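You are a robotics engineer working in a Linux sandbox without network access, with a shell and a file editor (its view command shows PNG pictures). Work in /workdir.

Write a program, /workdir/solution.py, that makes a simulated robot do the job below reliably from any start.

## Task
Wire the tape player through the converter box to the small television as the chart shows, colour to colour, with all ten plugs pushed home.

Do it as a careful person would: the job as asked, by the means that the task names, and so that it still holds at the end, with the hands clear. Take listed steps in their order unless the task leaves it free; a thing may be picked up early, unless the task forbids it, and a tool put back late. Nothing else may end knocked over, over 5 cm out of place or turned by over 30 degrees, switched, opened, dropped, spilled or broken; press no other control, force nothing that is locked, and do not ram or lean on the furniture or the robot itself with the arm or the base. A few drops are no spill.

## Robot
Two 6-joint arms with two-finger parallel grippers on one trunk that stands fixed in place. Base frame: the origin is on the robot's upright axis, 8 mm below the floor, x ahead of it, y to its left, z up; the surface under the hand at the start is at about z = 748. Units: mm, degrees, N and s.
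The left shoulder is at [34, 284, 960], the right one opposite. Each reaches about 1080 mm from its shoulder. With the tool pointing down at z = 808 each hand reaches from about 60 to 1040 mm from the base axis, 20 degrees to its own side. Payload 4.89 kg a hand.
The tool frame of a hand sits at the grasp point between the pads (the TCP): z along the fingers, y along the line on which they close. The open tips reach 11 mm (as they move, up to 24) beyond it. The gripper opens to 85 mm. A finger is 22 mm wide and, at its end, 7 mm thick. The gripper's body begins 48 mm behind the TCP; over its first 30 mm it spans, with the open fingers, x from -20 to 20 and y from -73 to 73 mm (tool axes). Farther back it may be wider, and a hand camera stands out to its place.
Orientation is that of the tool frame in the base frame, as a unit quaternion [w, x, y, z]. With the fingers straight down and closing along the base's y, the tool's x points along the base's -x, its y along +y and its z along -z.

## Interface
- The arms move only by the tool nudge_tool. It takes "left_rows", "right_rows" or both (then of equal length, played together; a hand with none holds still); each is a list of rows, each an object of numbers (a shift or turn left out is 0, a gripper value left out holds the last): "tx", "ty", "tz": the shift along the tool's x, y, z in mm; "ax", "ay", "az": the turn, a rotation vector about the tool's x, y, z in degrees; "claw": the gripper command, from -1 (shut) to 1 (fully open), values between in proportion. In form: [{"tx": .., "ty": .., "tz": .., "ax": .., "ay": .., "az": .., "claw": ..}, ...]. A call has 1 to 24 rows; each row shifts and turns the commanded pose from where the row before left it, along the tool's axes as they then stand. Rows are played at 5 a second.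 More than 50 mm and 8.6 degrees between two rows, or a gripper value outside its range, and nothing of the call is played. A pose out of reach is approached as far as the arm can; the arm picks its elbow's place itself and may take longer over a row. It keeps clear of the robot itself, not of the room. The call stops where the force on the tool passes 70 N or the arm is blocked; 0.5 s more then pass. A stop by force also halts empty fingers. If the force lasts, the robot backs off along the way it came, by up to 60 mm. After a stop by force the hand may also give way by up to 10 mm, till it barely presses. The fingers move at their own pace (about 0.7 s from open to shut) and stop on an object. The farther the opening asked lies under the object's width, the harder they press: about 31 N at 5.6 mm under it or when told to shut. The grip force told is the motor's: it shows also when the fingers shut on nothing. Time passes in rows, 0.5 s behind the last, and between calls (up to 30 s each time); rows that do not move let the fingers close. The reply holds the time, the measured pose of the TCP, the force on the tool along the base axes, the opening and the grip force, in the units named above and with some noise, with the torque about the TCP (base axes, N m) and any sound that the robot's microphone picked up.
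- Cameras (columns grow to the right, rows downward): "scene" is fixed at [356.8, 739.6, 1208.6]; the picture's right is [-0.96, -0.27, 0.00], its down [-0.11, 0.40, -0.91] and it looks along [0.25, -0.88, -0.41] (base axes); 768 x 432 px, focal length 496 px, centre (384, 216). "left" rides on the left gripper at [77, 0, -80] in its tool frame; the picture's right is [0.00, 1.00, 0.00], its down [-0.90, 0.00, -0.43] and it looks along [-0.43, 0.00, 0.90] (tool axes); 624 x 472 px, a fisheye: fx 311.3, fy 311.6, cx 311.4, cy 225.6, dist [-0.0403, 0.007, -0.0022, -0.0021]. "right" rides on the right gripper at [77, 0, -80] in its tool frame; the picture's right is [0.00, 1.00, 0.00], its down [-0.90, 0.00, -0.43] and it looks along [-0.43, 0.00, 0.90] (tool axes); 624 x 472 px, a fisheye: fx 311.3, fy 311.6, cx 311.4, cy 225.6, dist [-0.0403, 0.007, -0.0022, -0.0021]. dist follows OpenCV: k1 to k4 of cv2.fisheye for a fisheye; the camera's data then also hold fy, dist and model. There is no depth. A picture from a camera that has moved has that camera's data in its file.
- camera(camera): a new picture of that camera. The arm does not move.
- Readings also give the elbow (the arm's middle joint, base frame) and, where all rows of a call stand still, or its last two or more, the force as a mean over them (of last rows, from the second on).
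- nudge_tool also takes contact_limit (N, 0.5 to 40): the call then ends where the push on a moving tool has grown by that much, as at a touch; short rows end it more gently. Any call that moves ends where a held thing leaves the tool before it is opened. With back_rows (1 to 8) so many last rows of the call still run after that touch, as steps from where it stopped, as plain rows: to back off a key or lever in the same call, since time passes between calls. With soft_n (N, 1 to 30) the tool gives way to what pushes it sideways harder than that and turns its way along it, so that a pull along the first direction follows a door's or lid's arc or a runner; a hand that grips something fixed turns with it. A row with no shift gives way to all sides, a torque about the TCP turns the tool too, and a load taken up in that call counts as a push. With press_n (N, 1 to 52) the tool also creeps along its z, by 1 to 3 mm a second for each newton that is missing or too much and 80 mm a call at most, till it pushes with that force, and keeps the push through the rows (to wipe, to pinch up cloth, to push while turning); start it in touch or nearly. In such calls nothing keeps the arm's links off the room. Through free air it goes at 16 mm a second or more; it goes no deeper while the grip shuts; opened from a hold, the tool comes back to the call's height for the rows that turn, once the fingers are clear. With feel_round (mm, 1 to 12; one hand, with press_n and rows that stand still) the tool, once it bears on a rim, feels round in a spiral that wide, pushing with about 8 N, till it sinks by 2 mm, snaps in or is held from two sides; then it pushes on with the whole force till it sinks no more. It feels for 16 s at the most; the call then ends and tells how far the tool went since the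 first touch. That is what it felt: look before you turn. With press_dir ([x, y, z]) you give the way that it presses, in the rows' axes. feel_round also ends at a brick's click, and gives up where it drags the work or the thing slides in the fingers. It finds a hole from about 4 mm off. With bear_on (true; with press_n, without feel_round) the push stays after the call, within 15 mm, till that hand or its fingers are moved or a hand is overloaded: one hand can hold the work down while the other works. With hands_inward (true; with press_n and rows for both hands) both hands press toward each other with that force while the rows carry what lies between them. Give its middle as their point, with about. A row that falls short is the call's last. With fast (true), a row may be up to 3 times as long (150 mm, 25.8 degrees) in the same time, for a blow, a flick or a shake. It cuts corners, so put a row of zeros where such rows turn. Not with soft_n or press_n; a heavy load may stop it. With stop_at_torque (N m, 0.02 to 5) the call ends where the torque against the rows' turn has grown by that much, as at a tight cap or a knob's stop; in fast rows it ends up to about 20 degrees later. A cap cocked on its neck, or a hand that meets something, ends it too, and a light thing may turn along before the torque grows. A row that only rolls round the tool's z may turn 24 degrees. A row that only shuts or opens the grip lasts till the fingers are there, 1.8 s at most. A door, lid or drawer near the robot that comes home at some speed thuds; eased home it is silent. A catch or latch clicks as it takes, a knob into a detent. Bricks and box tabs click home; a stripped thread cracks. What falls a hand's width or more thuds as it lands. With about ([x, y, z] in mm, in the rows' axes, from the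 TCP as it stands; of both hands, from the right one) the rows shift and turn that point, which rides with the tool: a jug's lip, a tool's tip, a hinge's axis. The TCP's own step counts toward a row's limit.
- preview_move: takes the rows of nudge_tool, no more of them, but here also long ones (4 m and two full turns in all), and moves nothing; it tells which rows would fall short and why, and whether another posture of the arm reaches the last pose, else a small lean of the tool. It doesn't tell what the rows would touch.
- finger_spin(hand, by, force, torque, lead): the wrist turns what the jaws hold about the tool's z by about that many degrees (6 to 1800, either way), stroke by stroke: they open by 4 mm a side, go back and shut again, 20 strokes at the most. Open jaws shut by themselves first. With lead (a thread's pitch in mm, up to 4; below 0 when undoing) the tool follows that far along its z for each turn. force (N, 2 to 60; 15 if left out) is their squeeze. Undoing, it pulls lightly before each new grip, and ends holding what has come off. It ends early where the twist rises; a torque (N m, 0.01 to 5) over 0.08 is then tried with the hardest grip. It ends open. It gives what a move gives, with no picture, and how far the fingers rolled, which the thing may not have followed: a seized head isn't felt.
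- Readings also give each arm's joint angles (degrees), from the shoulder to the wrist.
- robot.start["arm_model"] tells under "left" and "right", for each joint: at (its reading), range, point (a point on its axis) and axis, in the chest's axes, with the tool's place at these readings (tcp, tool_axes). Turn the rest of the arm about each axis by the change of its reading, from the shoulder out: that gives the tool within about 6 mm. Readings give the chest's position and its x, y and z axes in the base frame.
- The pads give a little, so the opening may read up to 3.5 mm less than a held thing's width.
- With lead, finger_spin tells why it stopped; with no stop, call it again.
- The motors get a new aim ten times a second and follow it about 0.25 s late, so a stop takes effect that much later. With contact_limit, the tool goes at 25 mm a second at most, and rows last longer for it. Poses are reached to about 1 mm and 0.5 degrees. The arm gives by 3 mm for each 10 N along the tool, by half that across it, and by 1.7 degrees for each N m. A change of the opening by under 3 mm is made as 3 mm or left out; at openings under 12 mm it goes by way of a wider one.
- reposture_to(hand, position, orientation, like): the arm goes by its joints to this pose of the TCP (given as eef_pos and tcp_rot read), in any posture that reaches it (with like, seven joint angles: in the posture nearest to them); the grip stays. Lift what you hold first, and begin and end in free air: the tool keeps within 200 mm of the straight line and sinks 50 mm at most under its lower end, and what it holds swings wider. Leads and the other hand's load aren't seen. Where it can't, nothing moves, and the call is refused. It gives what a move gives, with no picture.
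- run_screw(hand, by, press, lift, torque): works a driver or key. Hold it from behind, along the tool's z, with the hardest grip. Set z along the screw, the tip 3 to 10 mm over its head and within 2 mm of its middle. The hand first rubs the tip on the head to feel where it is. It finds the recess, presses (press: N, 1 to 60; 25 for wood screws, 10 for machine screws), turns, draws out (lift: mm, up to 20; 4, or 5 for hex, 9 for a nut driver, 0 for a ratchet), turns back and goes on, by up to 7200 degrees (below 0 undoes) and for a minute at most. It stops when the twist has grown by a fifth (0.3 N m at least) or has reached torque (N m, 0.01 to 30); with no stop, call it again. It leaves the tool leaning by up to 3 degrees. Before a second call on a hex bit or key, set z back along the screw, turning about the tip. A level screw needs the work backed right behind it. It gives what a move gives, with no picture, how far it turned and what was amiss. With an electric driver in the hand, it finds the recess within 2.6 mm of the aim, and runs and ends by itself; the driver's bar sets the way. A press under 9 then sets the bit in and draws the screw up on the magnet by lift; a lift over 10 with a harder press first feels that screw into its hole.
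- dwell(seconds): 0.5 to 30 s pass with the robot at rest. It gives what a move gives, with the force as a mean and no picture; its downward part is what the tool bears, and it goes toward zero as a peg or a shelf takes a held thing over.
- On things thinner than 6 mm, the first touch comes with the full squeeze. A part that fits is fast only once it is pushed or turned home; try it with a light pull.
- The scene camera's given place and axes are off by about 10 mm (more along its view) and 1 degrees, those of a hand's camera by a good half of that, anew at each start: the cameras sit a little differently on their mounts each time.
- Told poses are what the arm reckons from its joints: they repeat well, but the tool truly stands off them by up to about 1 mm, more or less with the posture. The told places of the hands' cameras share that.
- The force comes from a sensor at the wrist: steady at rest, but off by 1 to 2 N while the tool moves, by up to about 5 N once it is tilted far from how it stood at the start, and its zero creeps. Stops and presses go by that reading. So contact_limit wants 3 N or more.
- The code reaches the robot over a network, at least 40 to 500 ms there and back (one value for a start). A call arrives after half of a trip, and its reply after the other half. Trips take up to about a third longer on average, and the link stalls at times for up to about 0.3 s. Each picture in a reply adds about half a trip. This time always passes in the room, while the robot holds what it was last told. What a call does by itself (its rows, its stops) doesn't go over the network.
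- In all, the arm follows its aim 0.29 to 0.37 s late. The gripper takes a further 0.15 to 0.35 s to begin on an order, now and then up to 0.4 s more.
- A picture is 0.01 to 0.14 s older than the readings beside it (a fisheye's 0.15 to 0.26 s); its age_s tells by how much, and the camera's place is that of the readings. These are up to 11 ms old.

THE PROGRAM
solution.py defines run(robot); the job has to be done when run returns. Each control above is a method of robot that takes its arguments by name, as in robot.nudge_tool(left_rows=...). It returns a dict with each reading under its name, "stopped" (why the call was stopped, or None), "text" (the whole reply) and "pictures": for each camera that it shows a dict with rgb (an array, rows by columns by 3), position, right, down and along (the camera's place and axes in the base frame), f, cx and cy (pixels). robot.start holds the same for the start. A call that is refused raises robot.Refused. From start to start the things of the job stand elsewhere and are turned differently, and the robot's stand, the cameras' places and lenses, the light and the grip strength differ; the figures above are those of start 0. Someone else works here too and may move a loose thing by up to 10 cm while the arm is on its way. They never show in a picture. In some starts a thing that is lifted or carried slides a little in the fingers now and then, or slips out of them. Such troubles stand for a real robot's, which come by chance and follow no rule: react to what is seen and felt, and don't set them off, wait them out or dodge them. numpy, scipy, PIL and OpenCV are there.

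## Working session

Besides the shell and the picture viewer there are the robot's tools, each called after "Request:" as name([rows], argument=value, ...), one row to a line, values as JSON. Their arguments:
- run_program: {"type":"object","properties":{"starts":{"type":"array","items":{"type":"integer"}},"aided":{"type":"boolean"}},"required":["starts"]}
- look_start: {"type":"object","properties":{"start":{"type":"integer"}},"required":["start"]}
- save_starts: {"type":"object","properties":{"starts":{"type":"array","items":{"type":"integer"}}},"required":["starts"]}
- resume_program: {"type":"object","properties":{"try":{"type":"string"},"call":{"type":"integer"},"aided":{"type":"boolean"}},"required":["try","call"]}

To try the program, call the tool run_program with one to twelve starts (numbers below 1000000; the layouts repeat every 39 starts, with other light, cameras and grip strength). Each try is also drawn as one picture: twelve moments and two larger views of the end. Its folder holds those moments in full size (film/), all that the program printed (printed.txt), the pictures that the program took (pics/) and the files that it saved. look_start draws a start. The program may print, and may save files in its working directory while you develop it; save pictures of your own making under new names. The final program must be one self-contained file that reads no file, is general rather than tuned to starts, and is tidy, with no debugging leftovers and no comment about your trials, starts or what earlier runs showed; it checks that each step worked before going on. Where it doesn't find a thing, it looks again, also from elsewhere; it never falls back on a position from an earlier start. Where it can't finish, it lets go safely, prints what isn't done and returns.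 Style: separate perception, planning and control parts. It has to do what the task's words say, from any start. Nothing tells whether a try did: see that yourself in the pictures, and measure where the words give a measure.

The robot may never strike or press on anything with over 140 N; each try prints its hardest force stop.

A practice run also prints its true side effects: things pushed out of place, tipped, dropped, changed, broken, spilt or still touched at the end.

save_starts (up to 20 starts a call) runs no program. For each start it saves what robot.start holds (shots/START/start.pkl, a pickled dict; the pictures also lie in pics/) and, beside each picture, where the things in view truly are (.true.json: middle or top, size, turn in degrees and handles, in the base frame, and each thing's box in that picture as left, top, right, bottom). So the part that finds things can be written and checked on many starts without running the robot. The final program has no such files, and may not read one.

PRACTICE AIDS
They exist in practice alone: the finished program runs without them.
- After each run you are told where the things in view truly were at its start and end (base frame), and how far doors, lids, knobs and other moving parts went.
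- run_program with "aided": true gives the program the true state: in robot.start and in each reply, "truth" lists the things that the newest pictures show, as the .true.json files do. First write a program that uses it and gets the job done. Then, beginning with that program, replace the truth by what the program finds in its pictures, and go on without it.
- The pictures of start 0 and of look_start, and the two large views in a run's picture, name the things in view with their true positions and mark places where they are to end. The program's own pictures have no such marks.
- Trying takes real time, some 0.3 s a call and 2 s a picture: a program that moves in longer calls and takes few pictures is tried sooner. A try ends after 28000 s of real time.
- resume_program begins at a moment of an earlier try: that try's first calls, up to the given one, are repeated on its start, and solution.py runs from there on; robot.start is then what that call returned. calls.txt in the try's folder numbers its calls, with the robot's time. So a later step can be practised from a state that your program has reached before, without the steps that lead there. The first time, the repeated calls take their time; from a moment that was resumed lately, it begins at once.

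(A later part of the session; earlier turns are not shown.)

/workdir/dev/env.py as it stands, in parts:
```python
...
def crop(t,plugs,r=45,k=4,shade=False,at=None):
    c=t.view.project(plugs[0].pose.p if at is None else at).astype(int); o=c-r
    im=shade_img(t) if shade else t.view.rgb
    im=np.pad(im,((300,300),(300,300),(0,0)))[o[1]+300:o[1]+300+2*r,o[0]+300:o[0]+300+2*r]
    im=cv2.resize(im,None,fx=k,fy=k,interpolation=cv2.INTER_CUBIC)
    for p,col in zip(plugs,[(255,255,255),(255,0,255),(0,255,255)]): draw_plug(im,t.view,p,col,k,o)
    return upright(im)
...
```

View /workdir/dev/ends_a.png

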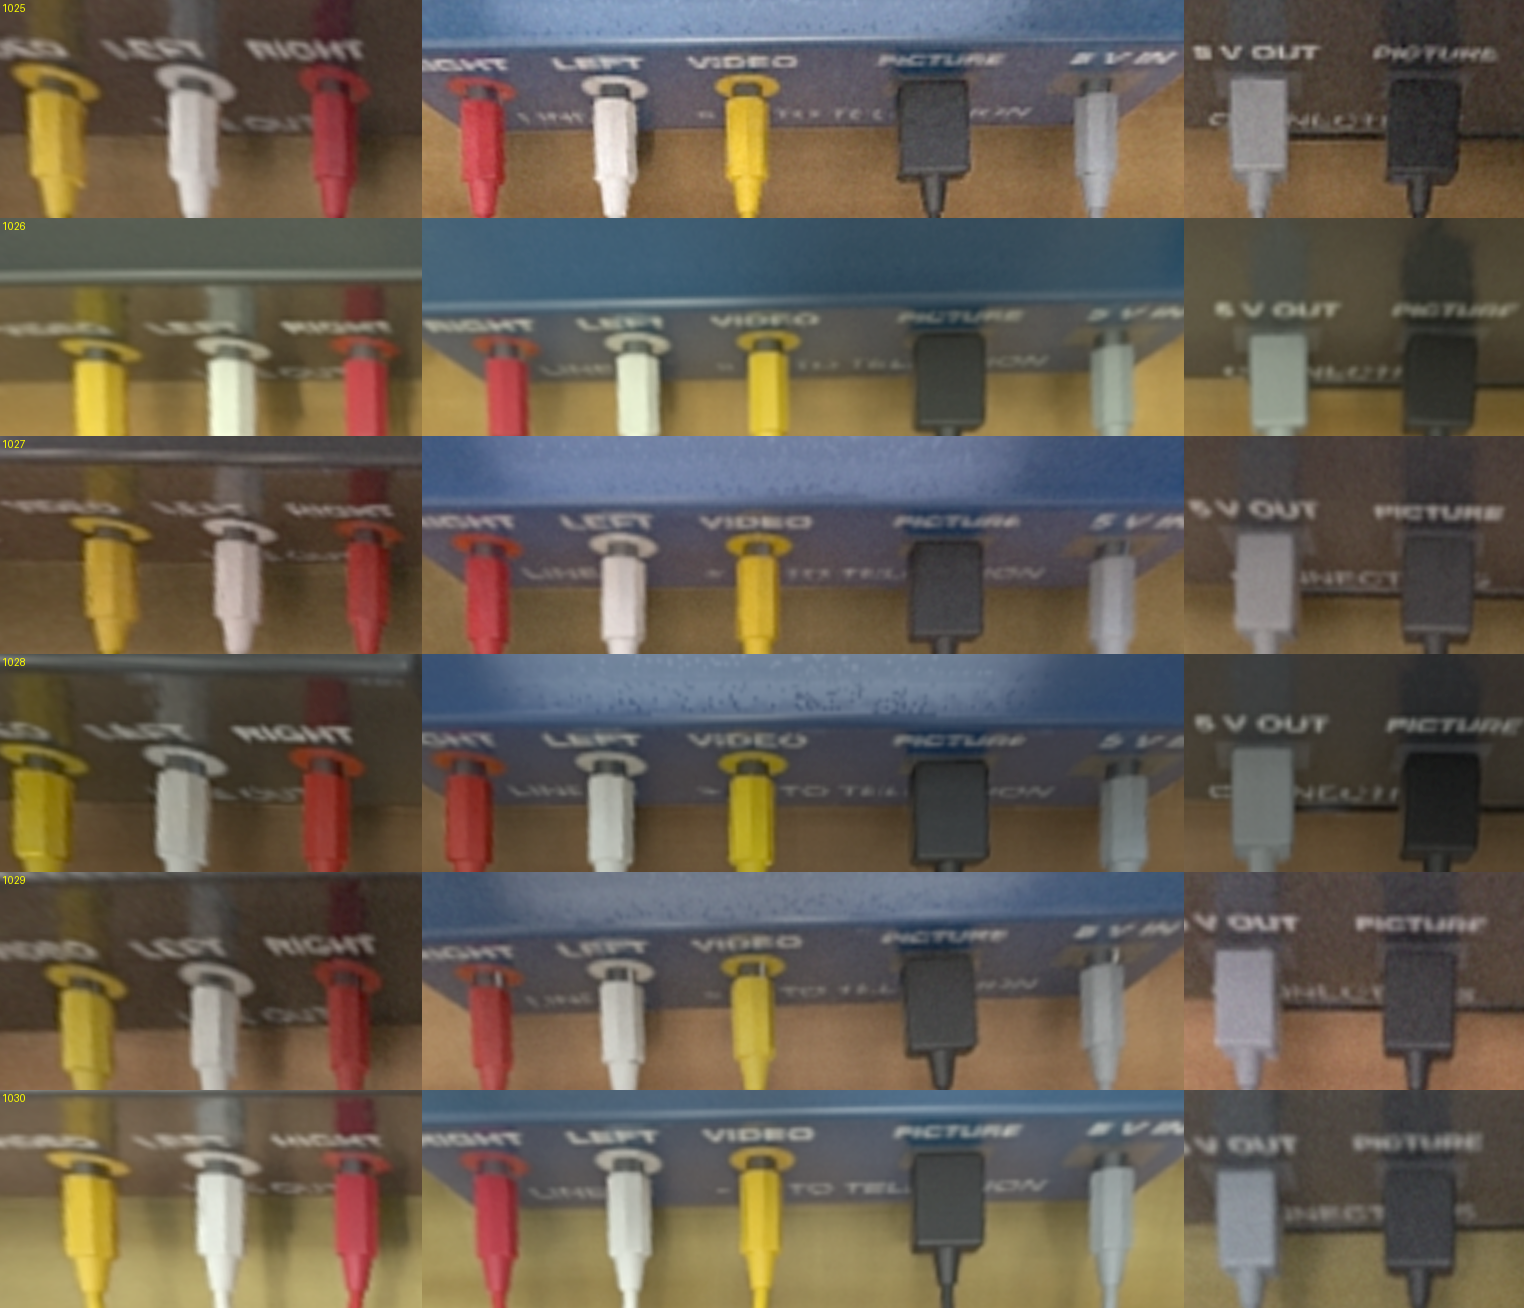

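View /workdir/dev/ends_b.png

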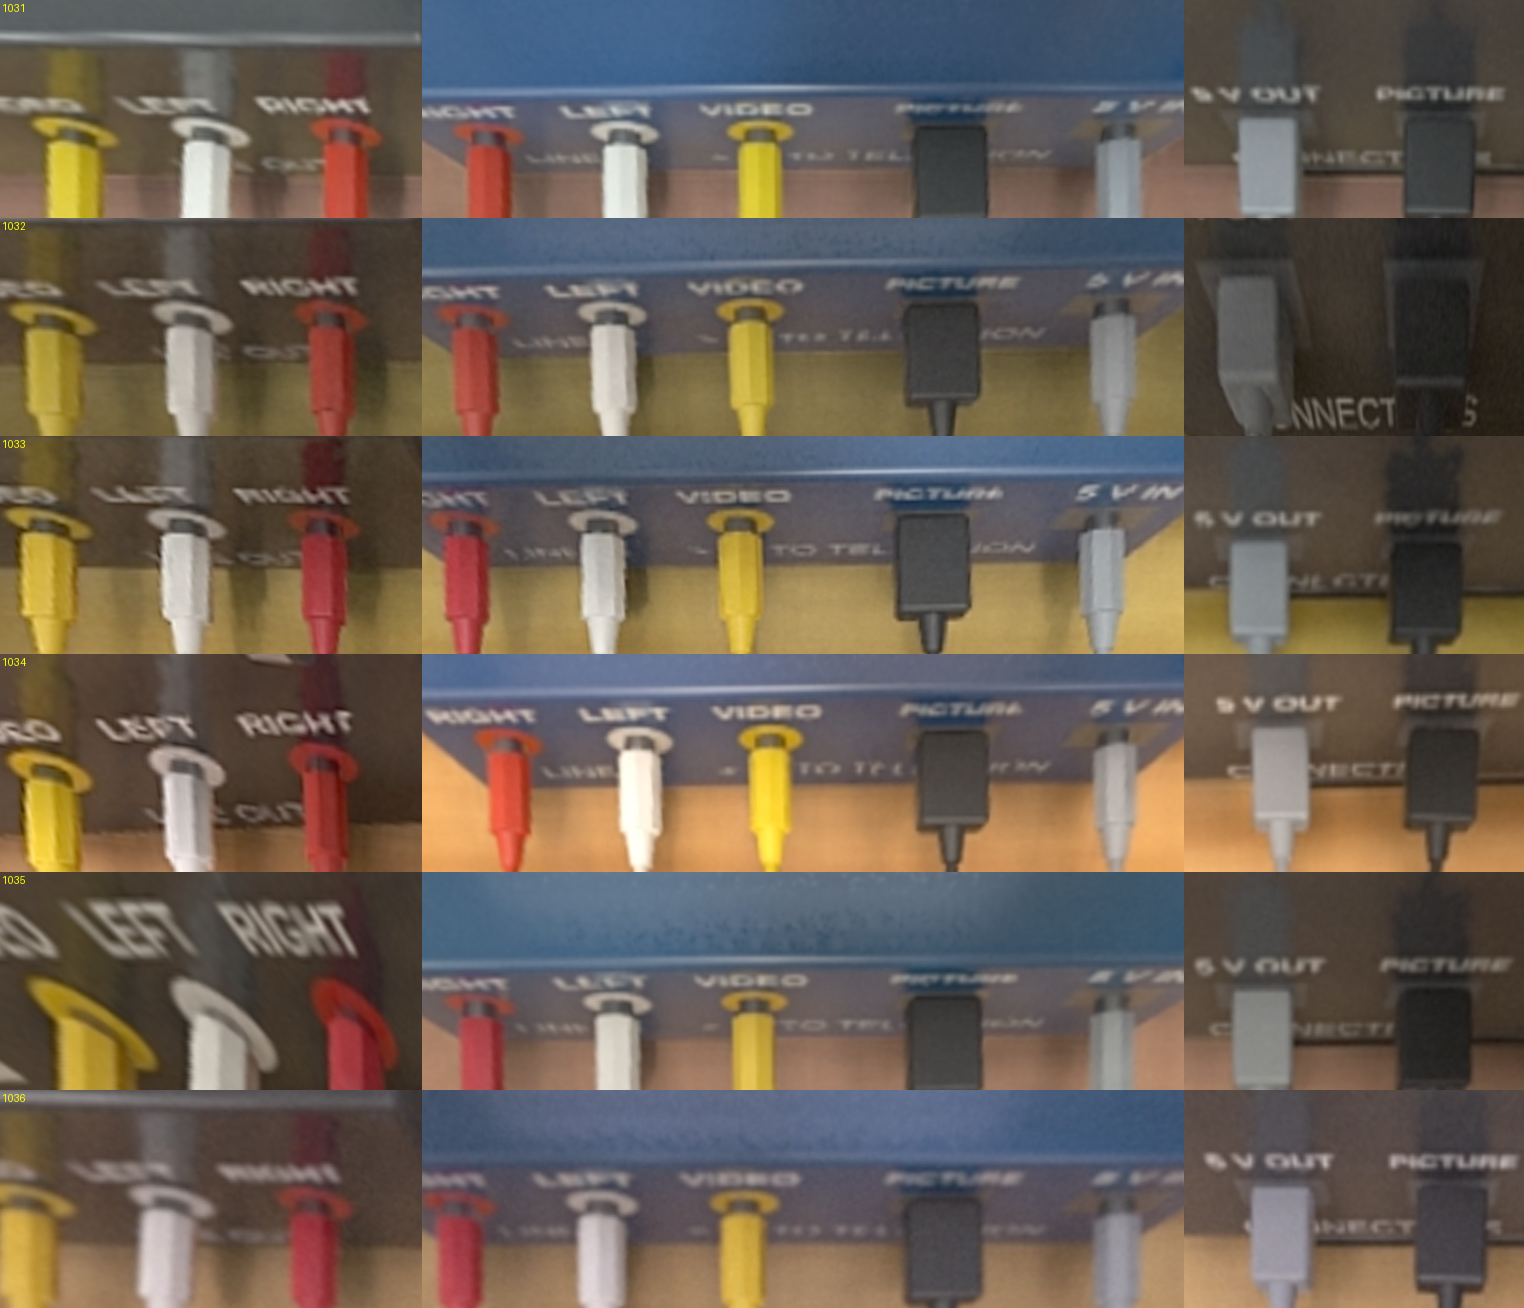

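```bash
cd /workdir && grep -n -i "collar\|snap\|click\|shoulder" solution.py | head -30; python - <<'EOF'
from PIL import Image
a=Image.open('runs/038_start1025/pics/402_right.png').convert('RGB')
b=Image.open('runs/038_start1025/pics/637_right.png').convert('RGB')
im=Image.new('RGB',(1440,720))
im.paste(a.crop((290,185,350,275)).resize((480,720),Image.BICUBIC),(0,0))
im.paste(a.crop((460,225,520,315)).resize((480,720),Image.BICUBIC),(480,0))
im.paste(b.crop((290,150,350,240)).resize((480,720),Image.BICUBIC),(960,0))
im.save('dev/collar.png')
EOF
```

```text
3:The hand cameras find the sockets and the loose plugs. One hand pushes each plug in until it snaps,
830:SHOULDER = {"left": np.array([60.0, 420.0, 960.0]), "right": np.array([60.0, -420.0, 960.0])}
839:    outer = tool.at([0, 0, -242]) - SHOULDER[hand]
846:    return SHOULDER[hand] + np.array([elbow, inner, middle, outer])
851:    return FULL_STRETCH - np.linalg.norm(arm_joints(hand, tool)[1] - SHOULDER[hand])
904:            tool = tool.shifted(10 * unit((SHOULDER[hand] - tool.p) * (1, 1, 0)))
1166:        axes = tool_axes(yaw_of(spot - SHOULDER[hand]) + side * swing, tilt) @ turn([0, 0, side * spin])
1208:        self.snaps = 0              # how many plugs have been heard going home
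1237:            self.snaps += "snap" in str(self.reply.get("heard"))
1357:        self.inward, self.calm, self.snaps = mouth.R[:, 0], arm.force, arm.snaps
1386:        if self.arm.snaps > self.snaps:
```

View /workdir/dev/collar.png

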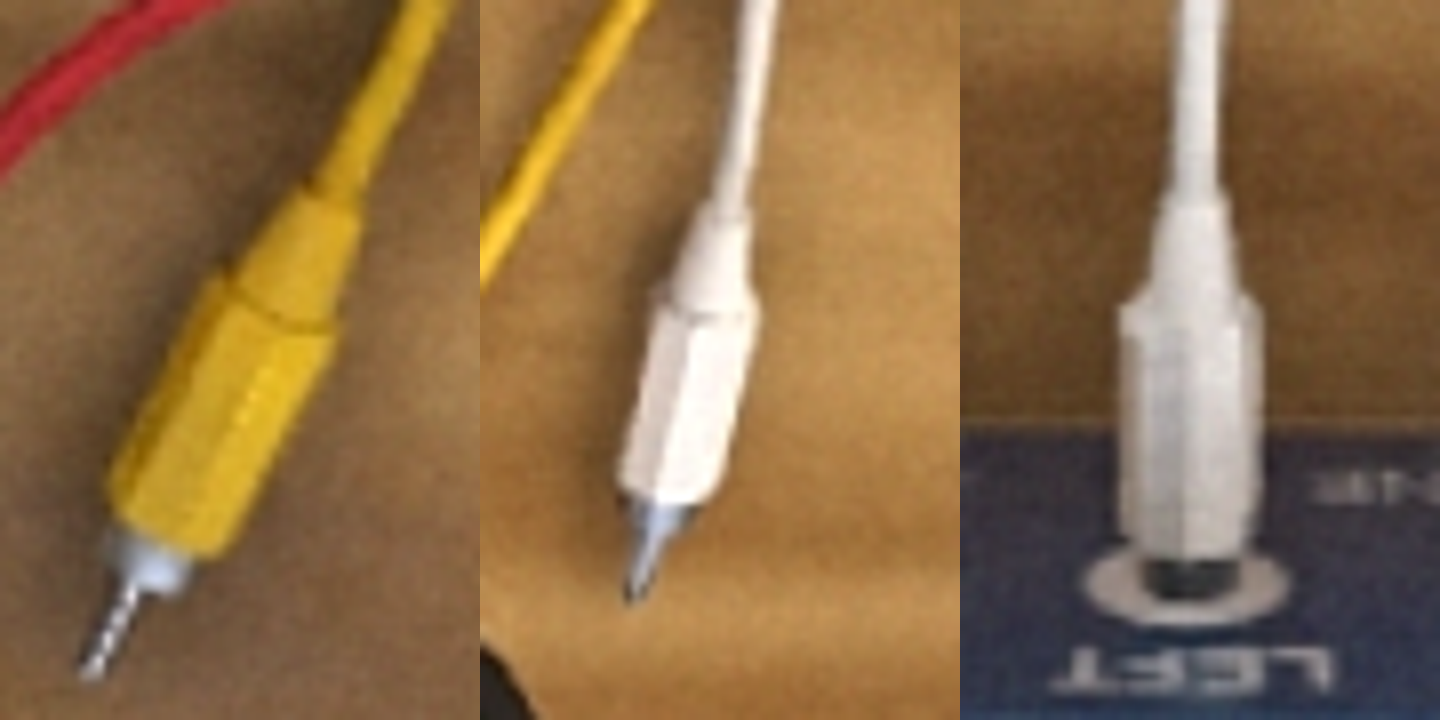

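Request:
run_program(starts=[1037,1038,1039,1040,1041,1042,1043,1044,1045,1046,1047,1048])

```text
start 1037: the program ran to its end; ended at 1187 s after 714 calls; force stops 0; side effects: none; picture: runs/039_start1037/film.png
truly, at the start (base frame, mm): white audio lead middle [569.0, 154.0, 736.0]; white audio plug middle [698.0, 188.0, 742.0], turned -99.0 degrees; white audio plug middle [681.0, 81.0, 742.0], turned -99.0 degrees; yellow video lead middle [655.0, -5.0, 739.0]; yellow video plug middle [787.0, 20.0, 742.0], turned -104.0 degrees; yellow video plug middle [761.0, -87.0, 742.0], turned -104.0 degrees; red audio lead middle [697.0, -15.0, 742.0]; red audio plug middle [815.0, -43.0, 742.0], turned -117.0 degrees; red audio plug middle [765.0, -141.0, 742.0], turned -117.0 degrees; black picture lead middle [559.0, -147.0, 737.0]; black picture plug middle [675.0, -84.0, 742.0], turned -86.0 degrees; black picture plug middle [682.0, -194.0, 742.0], turned -86.0 degrees; grey power lead middle [672.0, -481.0, 739.0]; grey power plug middle [766.0, -388.0, 742.0], turned -70.0 degrees; grey power plug middle [803.0, -492.0, 742.0], turned -70.0 degrees; small television middle [929.0, -413.0, 835.0], turned -94.0 degrees
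truly, at the end (base frame, mm): white audio lead middle [752.0, 52.0, 761.0]; white audio plug middle [886.0, 131.0, 778.0], turned -92.0 degrees; white audio plug middle [849.0, -47.0, 778.0], turned -94.0 degrees; yellow video lead middle [767.0, 41.0, 756.0]; yellow video plug middle [888.0, 170.0, 778.0], turned -92.0 degrees; yellow video plug middle [847.0, -87.0, 778.0], turned -94.0 degrees; red audio lead middle [753.0, 64.0, 761.0]; red audio plug middle [885.0, 90.0, 778.0], turned -92.0 degrees; red audio plug middle [852.0, -7.0, 778.0], turned -94.0 degrees; black picture lead middle [735.0, -249.0, 756.0]; black picture plug middle [841.0, -142.0, 778.0], turned -93.0 degrees; black picture plug middle [848.0, -357.0, 778.0], turned -95.0 degrees; grey power lead middle [728.0, -247.0, 757.0]; grey power plug middle [838.0, -192.0, 778.0], turned -94.0 degrees; grey power plug middle [851.0, -308.0, 778.0], turned -94.0 degrees
white lead: another cord hangs on the plug
All ten plugs are home.

start 1038: the program ran to its end; ended at 1056 s after 623 calls; force stops 0; side effects: none; picture: runs/039_start1038/film.png
truly, at the start (base frame, mm): white audio lead middle [675.0, 191.0, 734.0]; white audio plug middle [805.0, 224.0, 737.0], turned -100.0 degrees; white audio plug middle [786.0, 115.0, 737.0], turned -100.0 degrees; yellow video lead middle [673.0, 41.0, 734.0]; yellow video plug middle [818.0, 52.0, 737.0], turned -110.0 degrees; yellow video plug middle [756.0, -50.0, 737.0], turned -102.0 degrees; red audio lead middle [636.0, -56.0, 735.0]; red audio plug middle [763.0, -10.0, 737.0], turned -94.0 degrees; red audio plug middle [752.0, -120.0, 737.0], turned -94.0 degrees; black picture lead middle [633.0,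 -193.0, 734.0]; black picture plug middle [759.0, -155.0, 737.0], turned -98.0 degrees; black picture plug middle [745.0, -264.0, 737.0], turned -98.0 degrees; grey power lead middle [534.0, -396.0, 733.0]; grey power plug middle [625.0, -301.0, 737.0], turned -69.0 degrees; grey power plug middle [665.0, -404.0, 737.0], turned -69.0 degrees; small television middle [878.0, -368.0, 830.0], turned -100.0 degrees
truly, at the end (base frame, mm): white audio lead middle [750.0, 73.0, 753.0]; white audio plug middle [882.0, 149.0, 773.0], turned -91.0 degrees; white audio plug middle [847.0, -29.0, 773.0], turned -96.0 degrees; yellow video lead middle [759.0, 67.0, 754.0]; yellow video plug middle [883.0, 189.0, 773.0], turned -91.0 degrees; yellow video plug middle [843.0, -69.0, 773.0], turned -96.0 degrees; red audio lead middle [748.0, 61.0, 752.0]; red audio plug middle [882.0, 109.0, 773.0], turned -91.0 degrees; red audio plug middle [851.0, 10.0, 773.0], turned -95.0 degrees; black picture lead middle [708.0, -197.0, 751.0]; black picture plug middle [835.0, -124.0, 773.0], turned -95.0 degrees; black picture plug middle [804.0, -303.0, 773.0], turned -101.0 degrees; grey power lead middle [707.0, -192.0, 753.0]; grey power plug middle [831.0, -173.0, 773.0], turned -96.0 degrees; grey power plug middle [813.0, -255.0, 774.0], turned -100.0 degrees
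All ten plugs are home.

start 1039: the program ran to its end; ended at 1035 s after 682 calls; force stops 0; side effects: none; picture: runs/039_start1039/film.png
truly, at the start (base frame, mm): white audio lead middle [554.0, 239.0, 745.0]; white audio plug middle [664.0, 314.0, 754.0], turned -80.0 degrees; white audio plug middle [683.0, 207.0, 754.0], turned -80.0 degrees; yellow video lead middle [646.0, 207.0, 752.0]; yellow video plug middle [773.0, 248.0, 754.0], turned -97.0 degrees; yellow video plug middle [761.0, 138.0, 754.0], turned -97.0 degrees; red audio lead middle [721.0, 51.0, 751.0]; red audio plug middle [837.0, 117.0, 754.0], turned -85.0 degrees; red audio plug middle [847.0, 7.0, 754.0], turned -85.0 degrees; black picture lead middle [626.0, -69.0, 751.0]; black picture plug middle [752.0, -32.0, 754.0], turned -99.0 degrees; black picture plug middle [736.0, -141.0, 754.0], turned -98.0 degrees; grey power lead middle [724.0, -179.0, 751.0]; grey power plug middle [828.0, -98.0, 754.0], turned -76.0 degrees; grey power plug middle [853.0, -205.0, 754.0], turned -76.0 degrees; small television middle [984.0, -269.0, 847.0], turned -90.0 degrees
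truly, at the end (base frame, mm): white audio lead middle [756.0, 165.0, 769.0]; white audio plug middle [872.0, 261.0, 790.0], turned -84.0 degrees; white audio plug middle [872.0, 87.0, 790.0], turned -86.0 degrees; yellow video lead middle [766.0, 169.0, 768.0]; yellow video plug middle [868.0, 301.0, 790.0], turned -84.0 degrees; yellow video plug middle [875.0, 47.0, 790.0], turned -87.0 degrees; red audio lead middle [754.0, 164.0, 766.0]; red audio plug middle [876.0, 222.0, 790.0], turned -84.0 degrees; red audio plug middle [870.0, 126.0, 790.0], turned -86.0 degrees; black picture lead middle [779.0, -127.0, 768.0]; black picture plug middle [876.0, -9.0, 790.0], turned -85.0 degrees; black picture plug middle [899.0, -219.0, 790.0], turned -91.0 degrees; grey power lead middle [775.0, -121.0, 764.0]; grey power plug middle [879.0, -58.0, 790.0], turned -87.0 degrees; grey power plug middle [899.0, -169.0, 790.0], turned -90.0 degrees
All ten plugs are home.

start 1040: the program ran to its end; ended at 1059 s after 617 calls; force stops 0; side effects: none; picture: runs/039_start1040/film.png
truly, at the start (base frame, mm): white audio lead middle [654.0, 154.0, 738.0]; white audio plug middle [743.0, 254.0, 741.0], turned -66.0 degrees; white audio plug middle [788.0, 153.0, 741.0], turned -66.0 degrees; yellow video lead middle [547.0, -32.0, 737.0]; yellow video plug middle [660.0, 53.0, 741.0], turned -75.0 degrees; yellow video plug middle [670.0, -63.0, 741.0], turned -75.0 degrees; red audio lead middle [628.0, -72.0, 738.0]; red audio plug middle [747.0, -10.0, 741.0], turned -87.0 degrees; red audio plug middle [753.0, -119.0, 741.0], turned -87.0 degrees; black picture lead middle [623.0, -317.0, 739.0]; black picture plug middle [741.0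, -256.0, 741.0], turned -87.0 degrees; black picture plug middle [744.0, -367.0, 741.0], turned -86.0 degrees; grey power lead middle [580.0, -404.0, 739.0]; grey power plug middle [707.0, -437.0, 741.0], turned -129.0 degrees; grey power plug middle [639.0, -524.0, 741.0], turned -128.0 degrees; small television middle [858.0, -482.0, 834.0], turned -95.0 degrees
truly, at the end (base frame, mm): white audio lead middle [703.0, -16.0, 757.0]; white audio plug middle [824.0, 66.0, 777.0], turned -94.0 degrees; white audio plug middle [812.0, -113.0, 777.0], turned -94.0 degrees; yellow video lead middle [714.0, -18.0, 758.0]; yellow video plug middle [827.0, 106.0, 777.0], turned -94.0 degrees; yellow video plug middle [809.0, -153.0, 777.0], turned -94.0 degrees; red audio lead middle [700.0, -12.0, 753.0]; red audio plug middle [822.0, 27.0, 777.0], turned -94.0 degrees; red audio plug middle [815.0, -73.0, 777.0], turned -94.0 degrees; black picture lead middle [709.0, -279.0, 754.0]; black picture plug middle [803.0, -208.0, 777.0], turned -94.0 degrees; black picture plug middle [778.0, -424.0, 777.0], turned -96.0 degrees; grey power lead middle [686.0, -307.0, 756.0]; grey power plug middle [800.0, -258.0, 777.0], turned -94.0 degrees; grey power plug middle [783.0, -375.0, 777.0], turned -95.0 degrees; small television middle [858.0, -482.0, 834.0], turned -95.0 degrees
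All ten plugs are home.

start 1041: the program ran to its end; ended at 1078 s after 617 calls; force stops 0; side effects: none; picture: runs/039_start1041/film.png
truly, at the start (base frame, mm): white audio lead middle [615.0, 324.0, 747.0]; white audio plug middle [738.0, 376.0, 751.0], turned -90.0 degrees; white audio plug middle [738.0, 266.0, 751.0], turned -92.0 degrees; yellow video lead middle [622.0, 200.0, 747.0]; yellow video plug middle [756.0, 221.0, 751.0], turned -105.0 degrees; yellow video plug middle [724.0, 116.0, 751.0], turned -106.0 degrees; red audio lead middle [564.0, -15.0, 748.0]; red audio plug middle [691.0, 26.0, 751.0], turned -97.0 degrees; red audio plug middle [679.0, -83.0, 751.0], turned -96.0 degrees; black picture lead middle [600.0, -100.0, 747.0]; black picture plug middle [709.0, -27.0, 750.0], turned -81.0 degrees; black picture plug middle [728.0, -135.0, 750.0], turned -80.0 degrees; grey power lead middle [489.0, -163.0, 745.0]; grey power plug middle [618.0, -192.0, 751.0], turned -125.0 degrees; grey power plug middle [550.0, -278.0, 750.0], turned -129.0 degrees; small television middle [826.0, -352.0, 843.0], turned -93.0 degrees
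truly, at the end (base frame, mm): white audio lead middle [667.0, 100.0, 766.0]; white audio plug middle [787.0, 187.0, 787.0], turned -91.0 degrees; white audio plug middle [779.0, 8.0, 786.0], turned -92.0 degrees; yellow video lead middle [678.0, 102.0, 764.0]; yellow video plug middle [788.0, 227.0, 786.0], turned -91.0 degrees; yellow video plug middle [777.0, -32.0, 786.0], turned -92.0 degrees; red audio lead middle [664.0, 99.0, 762.0]; red audio plug middle [785.0, 147.0, 786.0], turned -92.0 degrees; red audio plug middle [780.0, 48.0, 786.0], turned -92.0 degrees; black picture lead middle [649.0, -182.0, 765.0]; black picture plug middle [773.0, -87.0, 786.0], turned -91.0 degrees; black picture plug middle [744.0, -297.0, 786.0], turned -93.0 degrees; grey power lead middle [644.0, -174.0, 765.0]; grey power plug middle [771.0, -137.0, 786.0], turned -92.0 degrees; grey power plug middle [747.0, -247.0, 786.0], turned -93.0 degrees; small television middle [826.0, -352.0, 843.0], turned -93.0 degrees
All ten plugs are home.

start 1042: the program ran to its end; ended at 1051 s after 624 calls; force stops 0; side effects: none; picture: runs/039_start1042/film.png
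truly, at the start (base frame, mm): white audio lead middle [545.0, 315.0, 744.0]; white audio plug middle [665.0, 374.0, 748.0], turned -88.0 degrees; white audio plug middle [668.0, 264.0, 748.0], turned -88.0 degrees; yellow video lead middle [522.0, 175.0, 744.0]; yellow video plug middle [656.0, 185.0, 748.0], turned -110.0 degrees; yellow video plug middle [618.0, 82.0, 748.0], turned -110.0 degrees; red audio lead middle [587.0, -52.0, 745.0]; red audio plug middle [705.0, 9.0, 748.0], turned -87.0 degrees; red audio plug middle [713.0, -101.0, 748.0], turned -87.0 degrees; black picture lead middle [589.0, -71.0, 744.0]; black picture plug middle [718.0, -37.0, 747.0], turned -100.0 degrees; black picture plug middle [696.0, -145.0, 747.0], turned -100.0 degrees; grey power lead middle [418.0, -246.0, 737.0]; grey power plug middle [538.0, -193.0, 748.0], turned -91.0 degrees; grey power plug middle [535.0, -303.0, 747.0], turned -91.0 degrees; small television middle [800.0, -358.0, 840.0], turned -103.0 degrees
truly, at the end (base frame, mm): white audio lead middle [638.0, 102.0, 765.0]; white audio plug middle [757.0, 190.0, 784.0], turned -91.0 degrees; white audio plug middle [752.0, 9.0, 783.0], turned -94.0 degrees; yellow video lead middle [649.0, 102.0, 762.0]; yellow video plug middle [758.0, 230.0, 783.0], turned -91.0 degrees; yellow video plug middle [749.0, -31.0, 783.0], turned -94.0 degrees; red audio lead middle [637.0, 97.0, 760.0]; red audio plug middle [756.0, 150.0, 783.0], turned -91.0 degrees; red audio plug middle [755.0, 49.0, 783.0], turned -94.0 degrees; black picture lead middle [625.0, -176.0, 761.0]; black picture plug middle [743.0, -86.0, 784.0], turned -94.0 degrees; black picture plug middle [728.0, -291.0, 783.0], turned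 -103.0 degrees; grey power lead middle [623.0, -173.0, 763.0]; grey power plug middle [739.0, -135.0, 783.0], turned -94.0 degrees; grey power plug middle [739.0, -242.0, 784.0], turned -103.0 degrees; small television middle [800.0, -358.0, 840.0], turned -103.0 degrees
All ten plugs are home.

start 1043: the program ran to its end; ended at 1243 s after 768 calls; force stops 0; side effects: none; picture: runs/039_start1043/film.png
truly, at the start (base frame, mm): white audio lead middle [694.0, 221.0, 743.0]; white audio plug middle [784.0, 321.0, 747.0], turned -67.0 degrees; white audio plug middle [827.0, 220.0, 747.0], turned -66.0 degrees; yellow video lead middle [631.0, 135.0, 745.0]; yellow video plug middle [773.0, 151.0, 747.0], turned -105.0 degrees; yellow video plug middle [724.0, 55.0, 747.0], turned -101.0 degrees; red audio lead middle [645.0, -210.0, 743.0]; red audio plug middle [758.0, -141.0, 747.0], turned -84.0 degrees; red audio plug middle [774.0, -250.0, 747.0], turned -83.0 degrees; black picture lead middle [601.0, -221.0, 744.0]; black picture plug middle [728.0, -188.0, 747.0], turned -104.0 degrees; black picture plug middle [707.0, -300.0, 747.0], turned -96.0 degrees; grey power lead middle [605.0, -430.0, 743.0]; grey power plug middle [728.0, -382.0, 747.0], turned -93.0 degrees; grey power plug middle [722.0, -492.0, 747.0], turned -93.0 degrees; small television middle [896.0, -411.0, 840.0], turned -100.0 degrees
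truly, at the end (base frame, mm): white audio lead middle [732.0, 49.0, 763.0]; white audio plug middle [863.0, 124.0, 783.0], turned -93.0 degrees; white audio plug middle [832.0, -49.0, 783.0], turned -95.0 degrees; yellow video lead middle [742.0, 49.0, 760.0]; yellow video plug middle [865.0, 164.0, 782.0], turned -93.0 degrees; yellow video plug middle [828.0, -88.0, 783.0], turned -96.0 degrees; red audio lead middle [730.0, 39.0, 758.0]; red audio plug middle [861.0, 84.0, 782.0], turned -93.0 degrees; red audio plug middle [836.0, -9.0, 782.0], turned -95.0 degrees; black picture lead middle [711.0, -237.0, 760.0]; black picture plug middle [821.0, -143.0, 782.0], turned -95.0 degrees; black picture plug middle [821.0, -347.0, 782.0], turned -101.0 degrees; grey power lead middle [706.0, -237.0, 762.0]; grey power plug middle [816.0, -193.0, 782.0], turned -95.0 degrees; grey power plug middle [829.0, -298.0, 783.0], turned -99.0 degrees
grey lead: the grey plug in the converter isn't home
All ten plugs are home.

start 1044: the program ran to its end; ended at 935 s after 613 calls; force stops 0; side effects: none; picture: runs/039_start1044/film.png
truly, at the start (base frame, mm): white audio lead middle [577.0, 307.0, 741.0]; white audio plug middle [675.0, 397.0, 746.0], turned -71.0 degrees; white audio plug middle [711.0, 293.0, 746.0], turned -73.0 degrees; yellow video lead middle [669.0, 232.0, 742.0]; yellow video plug middle [801.0, 253.0, 746.0], turned -105.0 degrees; yellow video plug middle [772.0, 147.0, 746.0], turned -106.0 degrees; red audio lead middle [647.0, 29.0, 742.0]; red audio plug middle [774.0, 79.0, 746.0], turned -94.0 degrees; red audio plug middle [762.0, -30.0, 746.0], turned -86.0 degrees; black picture lead middle [652.0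, -64.0, 743.0]; black picture plug middle [752.0, 23.0, 745.0], turned -74.0 degrees; black picture plug middle [781.0, -82.0, 745.0], turned -74.0 degrees; grey power lead middle [557.0, -250.0, 742.0]; grey power plug middle [650.0, -157.0, 746.0], turned -70.0 degrees; grey power plug middle [688.0, -260.0, 745.0], turned -70.0 degrees; small television middle [894.0, -322.0, 838.0], turned -97.0 degrees
truly, at the end (base frame, mm): white audio lead middle [724.0, 134.0, 761.0]; white audio plug middle [845.0, 220.0, 782.0], turned -92.0 degrees; white audio plug middle [835.0, 41.0, 781.0], turned -93.0 degrees; yellow video lead middle [736.0, 137.0, 759.0]; yellow video plug middle [847.0, 260.0, 781.0], turned -93.0 degrees; yellow video plug middle [833.0, 1.0, 781.0], turned -93.0 degrees; red audio lead middle [722.0, 131.0, 756.0]; red audio plug middle [843.0, 181.0, 781.0], turned -93.0 degrees; red audio plug middle [837.0, 81.0, 781.0], turned -93.0 degrees; black picture lead middle [713.0, -145.0, 759.0]; black picture plug middle [828.0, -54.0, 781.0], turned -93.0 degrees; black picture plug middle [817.0, -261.0, 781.0], turned -98.0 degrees; grey power lead middle [707.0, -146.0, 762.0]; grey power plug middle [826.0, -104.0, 781.0], turned -93.0 degrees; grey power plug middle [823.0, -212.0, 782.0], turned -97.0 degrees
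All ten plugs are home.

start 1045: the program ran to its end; ended at 1000 s after 684 calls; force stops 0; side effects: none; picture: runs/039_start1045/film.png
truly, at the start (base frame, mm): white audio lead middle [482.0, 306.0, 749.0]; white audio plug middle [554.0, 423.0, 753.0], turned -57.0 degrees; white audio plug middle [610.0, 329.0, 753.0], turned -56.0 degrees; yellow video lead middle [549.0, 323.0, 750.0]; yellow video plug middle [660.0, 402.0, 753.0], turned -82.0 degrees; yellow video plug middle [675.0, 293.0, 753.0], turned -74.0 degrees; red audio lead middle [569.0, 94.0, 749.0]; red audio plug middle [664.0, 189.0, 753.0], turned -69.0 degrees; red audio plug middle [703.0, 86.0, 753.0], turned -69.0 degrees; black picture lead middle [522.0, 36.0, 750.0]; black picture plug middle [628.0, 113.0, 753.0], turned -77.0 degrees; black picture plug middle [651.0, 6.0, 753.0], turned -80.0 degrees; grey power lead middle [555.0, -111.0, 749.0]; grey power plug middle [685.0, -89.0, 753.0], turned -105.0 degrees; grey power plug middle [656.0, -195.0, 753.0], turned -105.0 degrees; small television middle [878.0, -152.0, 846.0], turned -86.0 degrees
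truly, at the end (base frame, mm): white audio lead middle [643.0, 272.0, 768.0]; white audio plug middle [749.0, 378.0, 789.0], turned -82.0 degrees; white audio plug middle [766.0, 198.0, 789.0], turned -83.0 degrees; yellow video lead middle [654.0, 277.0, 766.0]; yellow video plug middle [743.0, 418.0, 789.0], turned -81.0 degrees; yellow video plug middle [771.0, 159.0, 789.0], turned -83.0 degrees; red audio lead middle [641.0, 269.0, 764.0]; red audio plug middle [755.0, 339.0, 788.0], turned -82.0 degrees; red audio plug middle [761.0, 238.0, 789.0], turned -83.0 degrees; black picture lead middle [684.0, 23.0, 775.0]; black picture plug middle [775.0, 104.0, 788.0], turned -83.0 degrees; black picture plug middle [789.0, -108.0, 788.0], turned -87.0 degrees; grey power lead middle [667.0, -9.0, 769.0]; grey power plug middle [781.0, 54.0, 789.0], turned -83.0 degrees; grey power plug middle [786.0, -58.0, 789.0], turned -86.0 degrees
white lead: the fingers came down on something
All ten plugs are home.

start 1046: the program ran to its end; ended at 1187 s after 763 calls; force stops 0; side effects: none; picture: runs/039_start1046/film.png
truly, at the start (base frame, mm): white audio lead middle [592.0, 315.0, 751.0]; white audio plug middle [703.0, 389.0, 754.0], turned -81.0 degrees; white audio plug middle [721.0, 280.0, 754.0], turned -81.0 degrees; yellow video lead middle [503.0, 31.0, 751.0]; yellow video plug middle [601.0, 122.0, 754.0], turned -71.0 degrees; yellow video plug middle [636.0, 18.0, 754.0], turned -71.0 degrees; red audio lead middle [604.0, -166.0, 754.0]; red audio plug middle [668.0, -57.0, 754.0], turned -58.0 degrees; red audio plug middle [745.0, -146.0, 754.0], turned -63.0 degrees; black picture lead middle [579.0, -201.0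, 751.0]; black picture plug middle [669.0, -109.0, 754.0], turned -71.0 degrees; black picture plug middle [716.0, -221.0, 754.0], turned -74.0 degrees; grey power lead middle [644.0, -205.0, 752.0]; grey power plug middle [769.0, -223.0, 754.0], turned -122.0 degrees; grey power plug middle [719.0, -319.0, 754.0], turned -127.0 degrees; small television middle [901.0, -300.0, 847.0], turned -78.0 degrees
truly, at the end (base frame, mm): white audio lead middle [654.0, 124.0, 770.0]; white audio plug middle [775.0, 224.0, 790.0], turned -83.0 degrees; white audio plug middle [763.0, 37.0, 790.0], turned -84.0 degrees; yellow video lead middle [666.0, 126.0, 771.0]; yellow video plug middle [770.0, 263.0, 790.0], turned -83.0 degrees; yellow video plug middle [767.0, -2.0, 790.0], turned -84.0 degrees; red audio lead middle [652.0, 124.0, 766.0]; red audio plug middle [780.0, 184.0, 790.0], turned -83.0 degrees; red audio plug middle [759.0, 77.0, 790.0], turned -84.0 degrees; black picture lead middle [682.0, -178.0, 767.0]; black picture plug middle [771.0, -58.0, 790.0], turned -82.0 degrees; black picture plug middle [807.0, -269.0, 790.0], turned -79.0 degrees; grey power lead middle [671.0, -180.0, 770.0]; grey power plug middle [777.0, -107.0, 790.0], turned -84.0 degrees; grey power plug middle [797.0, -220.0, 791.0], turned -78.0 degrees
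red lead: the plug doesn't find its socket
red lead: the fingers shut to 2 mm instead of 4 mm
All ten plugs are home.

start 1047: the program ran to its end; ended at 924 s after 629 calls; force stops 0; side effects: none; picture: runs/039_start1047/film.png
truly, at the start (base frame, mm): white audio lead middle [661.0, 362.0, 742.0]; white audio plug middle [794.0, 363.0, 746.0], turned -114.0 degrees; white audio plug middle [750.0, 262.0, 746.0], turned -114.0 degrees; yellow video lead middle [522.0, 49.0, 740.0]; yellow video plug middle [645.0, 109.0, 746.0], turned -88.0 degrees; yellow video plug middle [643.0, -2.0, 746.0], turned -87.0 degrees; red audio lead middle [643.0, -32.0, 742.0]; red audio plug middle [758.0, 36.0, 746.0], turned -84.0 degrees; red audio plug middle [771.0, -73.0, 746.0], turned -84.0 degrees; black picture lead middle [578.0, -154.0, 743.0]; black picture plug middle [666.0, -56.0, 746.0], turned -67.0 degrees; black picture plug middle [709.0, -157.0, 745.0], turned -68.0 degrees; grey power lead middle [556.0, -248.0, 744.0]; grey power plug middle [688.0, -231.0, 746.0], turned -104.0 degrees; grey power plug middle [654.0, -334.0, 745.0], turned -108.0 degrees; tape player middle [965.0, 273.0, 784.0], turned -90.0 degrees
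truly, at the end (base frame, mm): white audio lead middle [705.0, 87.0, 761.0]; white audio plug middle [833.0, 172.0, 782.0], turned -90.0 degrees; white audio plug middle [808.0, -11.0, 781.0], turned -92.0 degrees; yellow video lead middle [716.0, 89.0, 762.0]; yellow video plug middle [833.0, 212.0, 781.0], turned -89.0 degrees; yellow video plug middle [807.0, -51.0, 782.0], turned -92.0 degrees; red audio lead middle [708.0, 64.0, 756.0]; red audio plug middle [833.0, 132.0, 781.0], turned -90.0 degrees; red audio plug middle [810.0, 29.0, 781.0], turned -92.0 degrees; black picture lead middle [696.0, -208.0, 760.0]; black picture plug middle [802.0, -106.0, 781.0], turned -91.0 degrees; black picture plug middle [811.0, -315.0, 781.0], turned -97.0 degrees; grey power lead middle [692.0, -204.0, 760.0]; grey power plug middle [801.0, -156.0, 781.0], turned -92.0 degrees; grey power plug middle [816.0, -266.0, 782.0], turned -96.0 degrees
All ten plugs are home.

start 1048: the program ran to its end; ended at 1071 s after 679 calls; force stops 0; side effects: none; picture: runs/039_start1048/film.png
truly, at the start (base frame, mm): white audio lead middle [596.0, 393.0, 748.0]; white audio plug middle [730.0, 389.0, 751.0], turned -116.0 degrees; white audio plug middle [682.0, 290.0, 751.0], turned -116.0 degrees; yellow video lead middle [649.0, 209.0, 748.0]; yellow video plug middle [781.0, 235.0, 751.0], turned -103.0 degrees; yellow video plug middle [756.0, 128.0, 751.0], turned -103.0 degrees; red audio lead middle [576.0, 20.0, 748.0]; red audio plug middle [696.0, 79.0, 751.0], turned -88.0 degrees; red audio plug middle [700.0, -31.0, 751.0], turned -88.0 degrees; black picture lead middle [583.0, -120.0, 749.0]; black picture plug middle [712.0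, -108.0, 751.0], turned -106.0 degrees; black picture plug middle [680.0, -213.0, 751.0], turned -110.0 degrees; grey power lead middle [484.0, -163.0, 746.0]; grey power plug middle [610.0, -125.0, 751.0], turned -100.0 degrees; grey power plug middle [596.0, -234.0, 751.0], turned -97.0 degrees; small television middle [834.0, -330.0, 844.0], turned -98.0 degrees
truly, at the end (base frame, mm): white audio lead middle [691.0, 128.0, 767.0]; white audio plug middle [823.0, 202.0, 788.0], turned -93.0 degrees; white audio plug middle [790.0, 30.0, 787.0], turned -96.0 degrees; yellow video lead middle [701.0, 129.0, 765.0]; yellow video plug middle [826.0, 241.0, 787.0], turned -93.0 degrees; yellow video plug middle [786.0, -9.0, 787.0], turned -96.0 degrees; red audio lead middle [689.0, 127.0, 763.0]; red audio plug middle [821.0, 162.0, 787.0], turned -94.0 degrees; red audio plug middle [794.0, 70.0, 787.0], turned -96.0 degrees; black picture lead middle [668.0, -151.0, 770.0]; black picture plug middle [777.0, -63.0, 787.0], turned -97.0 degrees; black picture plug middle [758.0, -268.0, 787.0], turned -99.0 degrees; grey power lead middle [654.0, -145.0, 767.0]; grey power plug middle [772.0, -114.0, 787.0], turned -96.0 degrees; grey power plug middle [765.0, -219.0, 788.0], turned -99.0 degrees; small television middle [834.0, -330.0, 844.0], turned -98.0 degrees
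All ten plugs are home.
```

Request:
run_program(starts=[1049,1050,1051])

```text
start 1049: the program ran to its end; ended at 864 s after 604 calls; force stops 0; side effects: none; picture: runs/040_start1049/film.png
truly, at the start (base frame, mm): white audio lead middle [488.0, 209.0, 745.0]; white audio plug middle [564.0, 319.0, 750.0], turned -59.0 degrees; white audio plug middle [621.0, 226.0, 750.0], turned -59.0 degrees; yellow video lead middle [547.0, 101.0, 747.0]; yellow video plug middle [651.0, 185.0, 750.0], turned -75.0 degrees; yellow video plug middle [679.0, 79.0, 750.0], turned -75.0 degrees; red audio lead middle [630.0, 10.0, 747.0]; red audio plug middle [750.0, 84.0, 750.0], turned -91.0 degrees; red audio plug middle [748.0, -26.0, 750.0], turned -91.0 degrees; black picture lead middle [614.0, -178.0, 747.0]; black picture plug middle [739.0, -135.0, 750.0], turned -96.0 degrees; black picture plug middle [728.0, -245.0, 750.0], turned -96.0 degrees; grey power lead middle [592.0, -398.0, 747.0]; grey power plug middle [648.0, -279.0, 750.0], turned -50.0 degrees; grey power plug middle [719.0, -364.0, 750.0], turned -50.0 degrees; small television middle [915.0, -325.0, 843.0], turned -93.0 degrees
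truly, at the end (base frame, mm): white audio lead middle [668.0, 91.0, 767.0]; white audio plug middle [774.0, 194.0, 787.0], turned -83.0 degrees; white audio plug middle [792.0, 16.0, 786.0], turned -84.0 degrees; yellow video lead middle [679.0, 94.0, 764.0]; yellow video plug middle [770.0, 234.0, 786.0], turned -83.0 degrees; yellow video plug middle [796.0, -24.0, 786.0], turned -84.0 degrees; red audio lead middle [670.0, 71.0, 763.0]; red audio plug middle [779.0, 154.0, 786.0], turned -84.0 degrees; red audio plug middle [788.0, 55.0, 786.0], turned -84.0 degrees; black picture lead middle [704.0, -185.0, 764.0]; black picture plug middle [799.0, -79.0, 786.0], turned -83.0 degrees; black picture plug middle [833.0, -271.0, 786.0], turned -93.0 degrees; grey power lead middle [703.0, -184.0, 767.0]; grey power plug middle [805.0, -129.0, 786.0], turned -84.0 degrees; grey power plug middle [835.0, -222.0, 787.0], turned -92.0 degrees
All ten plugs are home.

start 1050: the program ran to its end; ended at 913 s after 653 calls; force stops 0; side effects: none; picture: runs/040_start1050/film.png
truly, at the start (base frame, mm): white audio lead middle [577.0, 308.0, 737.0]; white audio plug middle [668.0, 406.0, 740.0], turned -67.0 degrees; white audio plug middle [710.0, 305.0, 740.0], turned -67.0 degrees; yellow video lead middle [479.0, 137.0, 735.0]; yellow video plug middle [612.0, 140.0, 740.0], turned -113.0 degrees; yellow video plug middle [570.0, 39.0, 740.0], turned -113.0 degrees; red audio lead middle [592.0, -21.0, 738.0]; red audio plug middle [692.0, 77.0, 740.0], turned -76.0 degrees; red audio plug middle [718.0, -30.0, 740.0], turned -76.0 degrees; black picture lead middle [556.0, -50.0, 737.0]; black picture plug middle [669.0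, 18.0, 740.0], turned -84.0 degrees; black picture plug middle [681.0, -91.0, 740.0], turned -84.0 degrees; grey power lead middle [591.0, -189.0, 737.0]; grey power plug middle [722.0, -202.0, 740.0], turned -120.0 degrees; grey power plug middle [667.0, -297.0, 740.0], turned -120.0 degrees; small television middle [856.0, -306.0, 833.0], turned -93.0 degrees
truly, at the end (base frame, mm): white audio lead middle [646.0, 139.0, 756.0]; white audio plug middle [761.0, 233.0, 776.0], turned -88.0 degrees; white audio plug middle [764.0, 54.0, 776.0], turned -88.0 degrees; yellow video lead middle [659.0, 138.0, 754.0]; yellow video plug middle [759.0, 273.0, 776.0], turned -88.0 degrees; yellow video plug middle [765.0, 14.0, 776.0], turned -88.0 degrees; red audio lead middle [643.0, 140.0, 753.0]; red audio plug middle [762.0, 193.0, 776.0], turned -88.0 degrees; red audio plug middle [763.0, 94.0, 776.0], turned -88.0 degrees; black picture lead middle [659.0, -148.0, 754.0]; black picture plug middle [764.0, -41.0, 776.0], turned -87.0 degrees; black picture plug middle [774.0, -251.0, 776.0], turned -94.0 degrees; grey power lead middle [655.0, -143.0, 754.0]; grey power plug middle [766.0, -91.0, 777.0], turned -89.0 degrees; grey power plug middle [777.0, -201.0, 777.0], turned -93.0 degrees
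All ten plugs are home.

start 1051: the program ran to its end; ended at 948 s after 618 calls; force stops 0; side effects: none; picture: runs/040_start1051/film.png
truly, at the start (base frame, mm): white audio lead middle [616.0, 264.0, 751.0]; white audio plug middle [695.0, 372.0, 755.0], turned -60.0 degrees; white audio plug middle [750.0, 277.0, 755.0], turned -60.0 degrees; yellow video lead middle [632.0, 112.0, 751.0]; yellow video plug middle [764.0, 136.0, 755.0], turned -104.0 degrees; yellow video plug middle [738.0, 29.0, 755.0], turned -104.0 degrees; red audio lead middle [729.0, -49.0, 752.0]; red audio plug middle [846.0, 17.0, 755.0], turned -87.0 degrees; red audio plug middle [852.0, -93.0, 755.0], turned -87.0 degrees; black picture lead middle [668.0, -186.0, 751.0]; black picture plug middle [760.0, -92.0, 754.0], turned -69.0 degrees; black picture plug middle [799.0, -195.0, 754.0], turned -69.0 degrees; grey power lead middle [645.0, -314.0, 751.0]; grey power plug middle [754.0, -240.0, 755.0], turned -81.0 degrees; grey power plug middle [772.0, -349.0, 754.0], turned -81.0 degrees
truly, at the end (base frame, mm): white audio lead middle [765.0, 136.0, 771.0]; white audio plug middle [888.0, 228.0, 791.0], turned -86.0 degrees; white audio plug middle [875.0, 48.0, 790.0], turned -88.0 degrees; yellow video lead middle [777.0, 138.0, 769.0]; yellow video plug middle [886.0, 268.0, 790.0], turned -87.0 degrees; yellow video plug middle [877.0, 8.0, 791.0], turned -88.0 degrees; red audio lead middle [764.0, 141.0, 768.0]; red audio plug middle [890.0, 188.0, 790.0], turned -87.0 degrees; red audio plug middle [873.0, 88.0, 790.0], turned -88.0 degrees; black picture lead middle [777.0, -154.0, 768.0]; black picture plug middle [876.0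, -47.0, 790.0], turned -87.0 degrees; black picture plug middle [898.0, -254.0, 790.0], turned -97.0 degrees; grey power lead middle [774.0, -153.0, 770.0]; grey power plug middle [879.0, -97.0, 790.0], turned -88.0 degrees; grey power plug middle [903.0, -205.0, 790.0], turned -96.0 degrees
All ten plugs are home.
```

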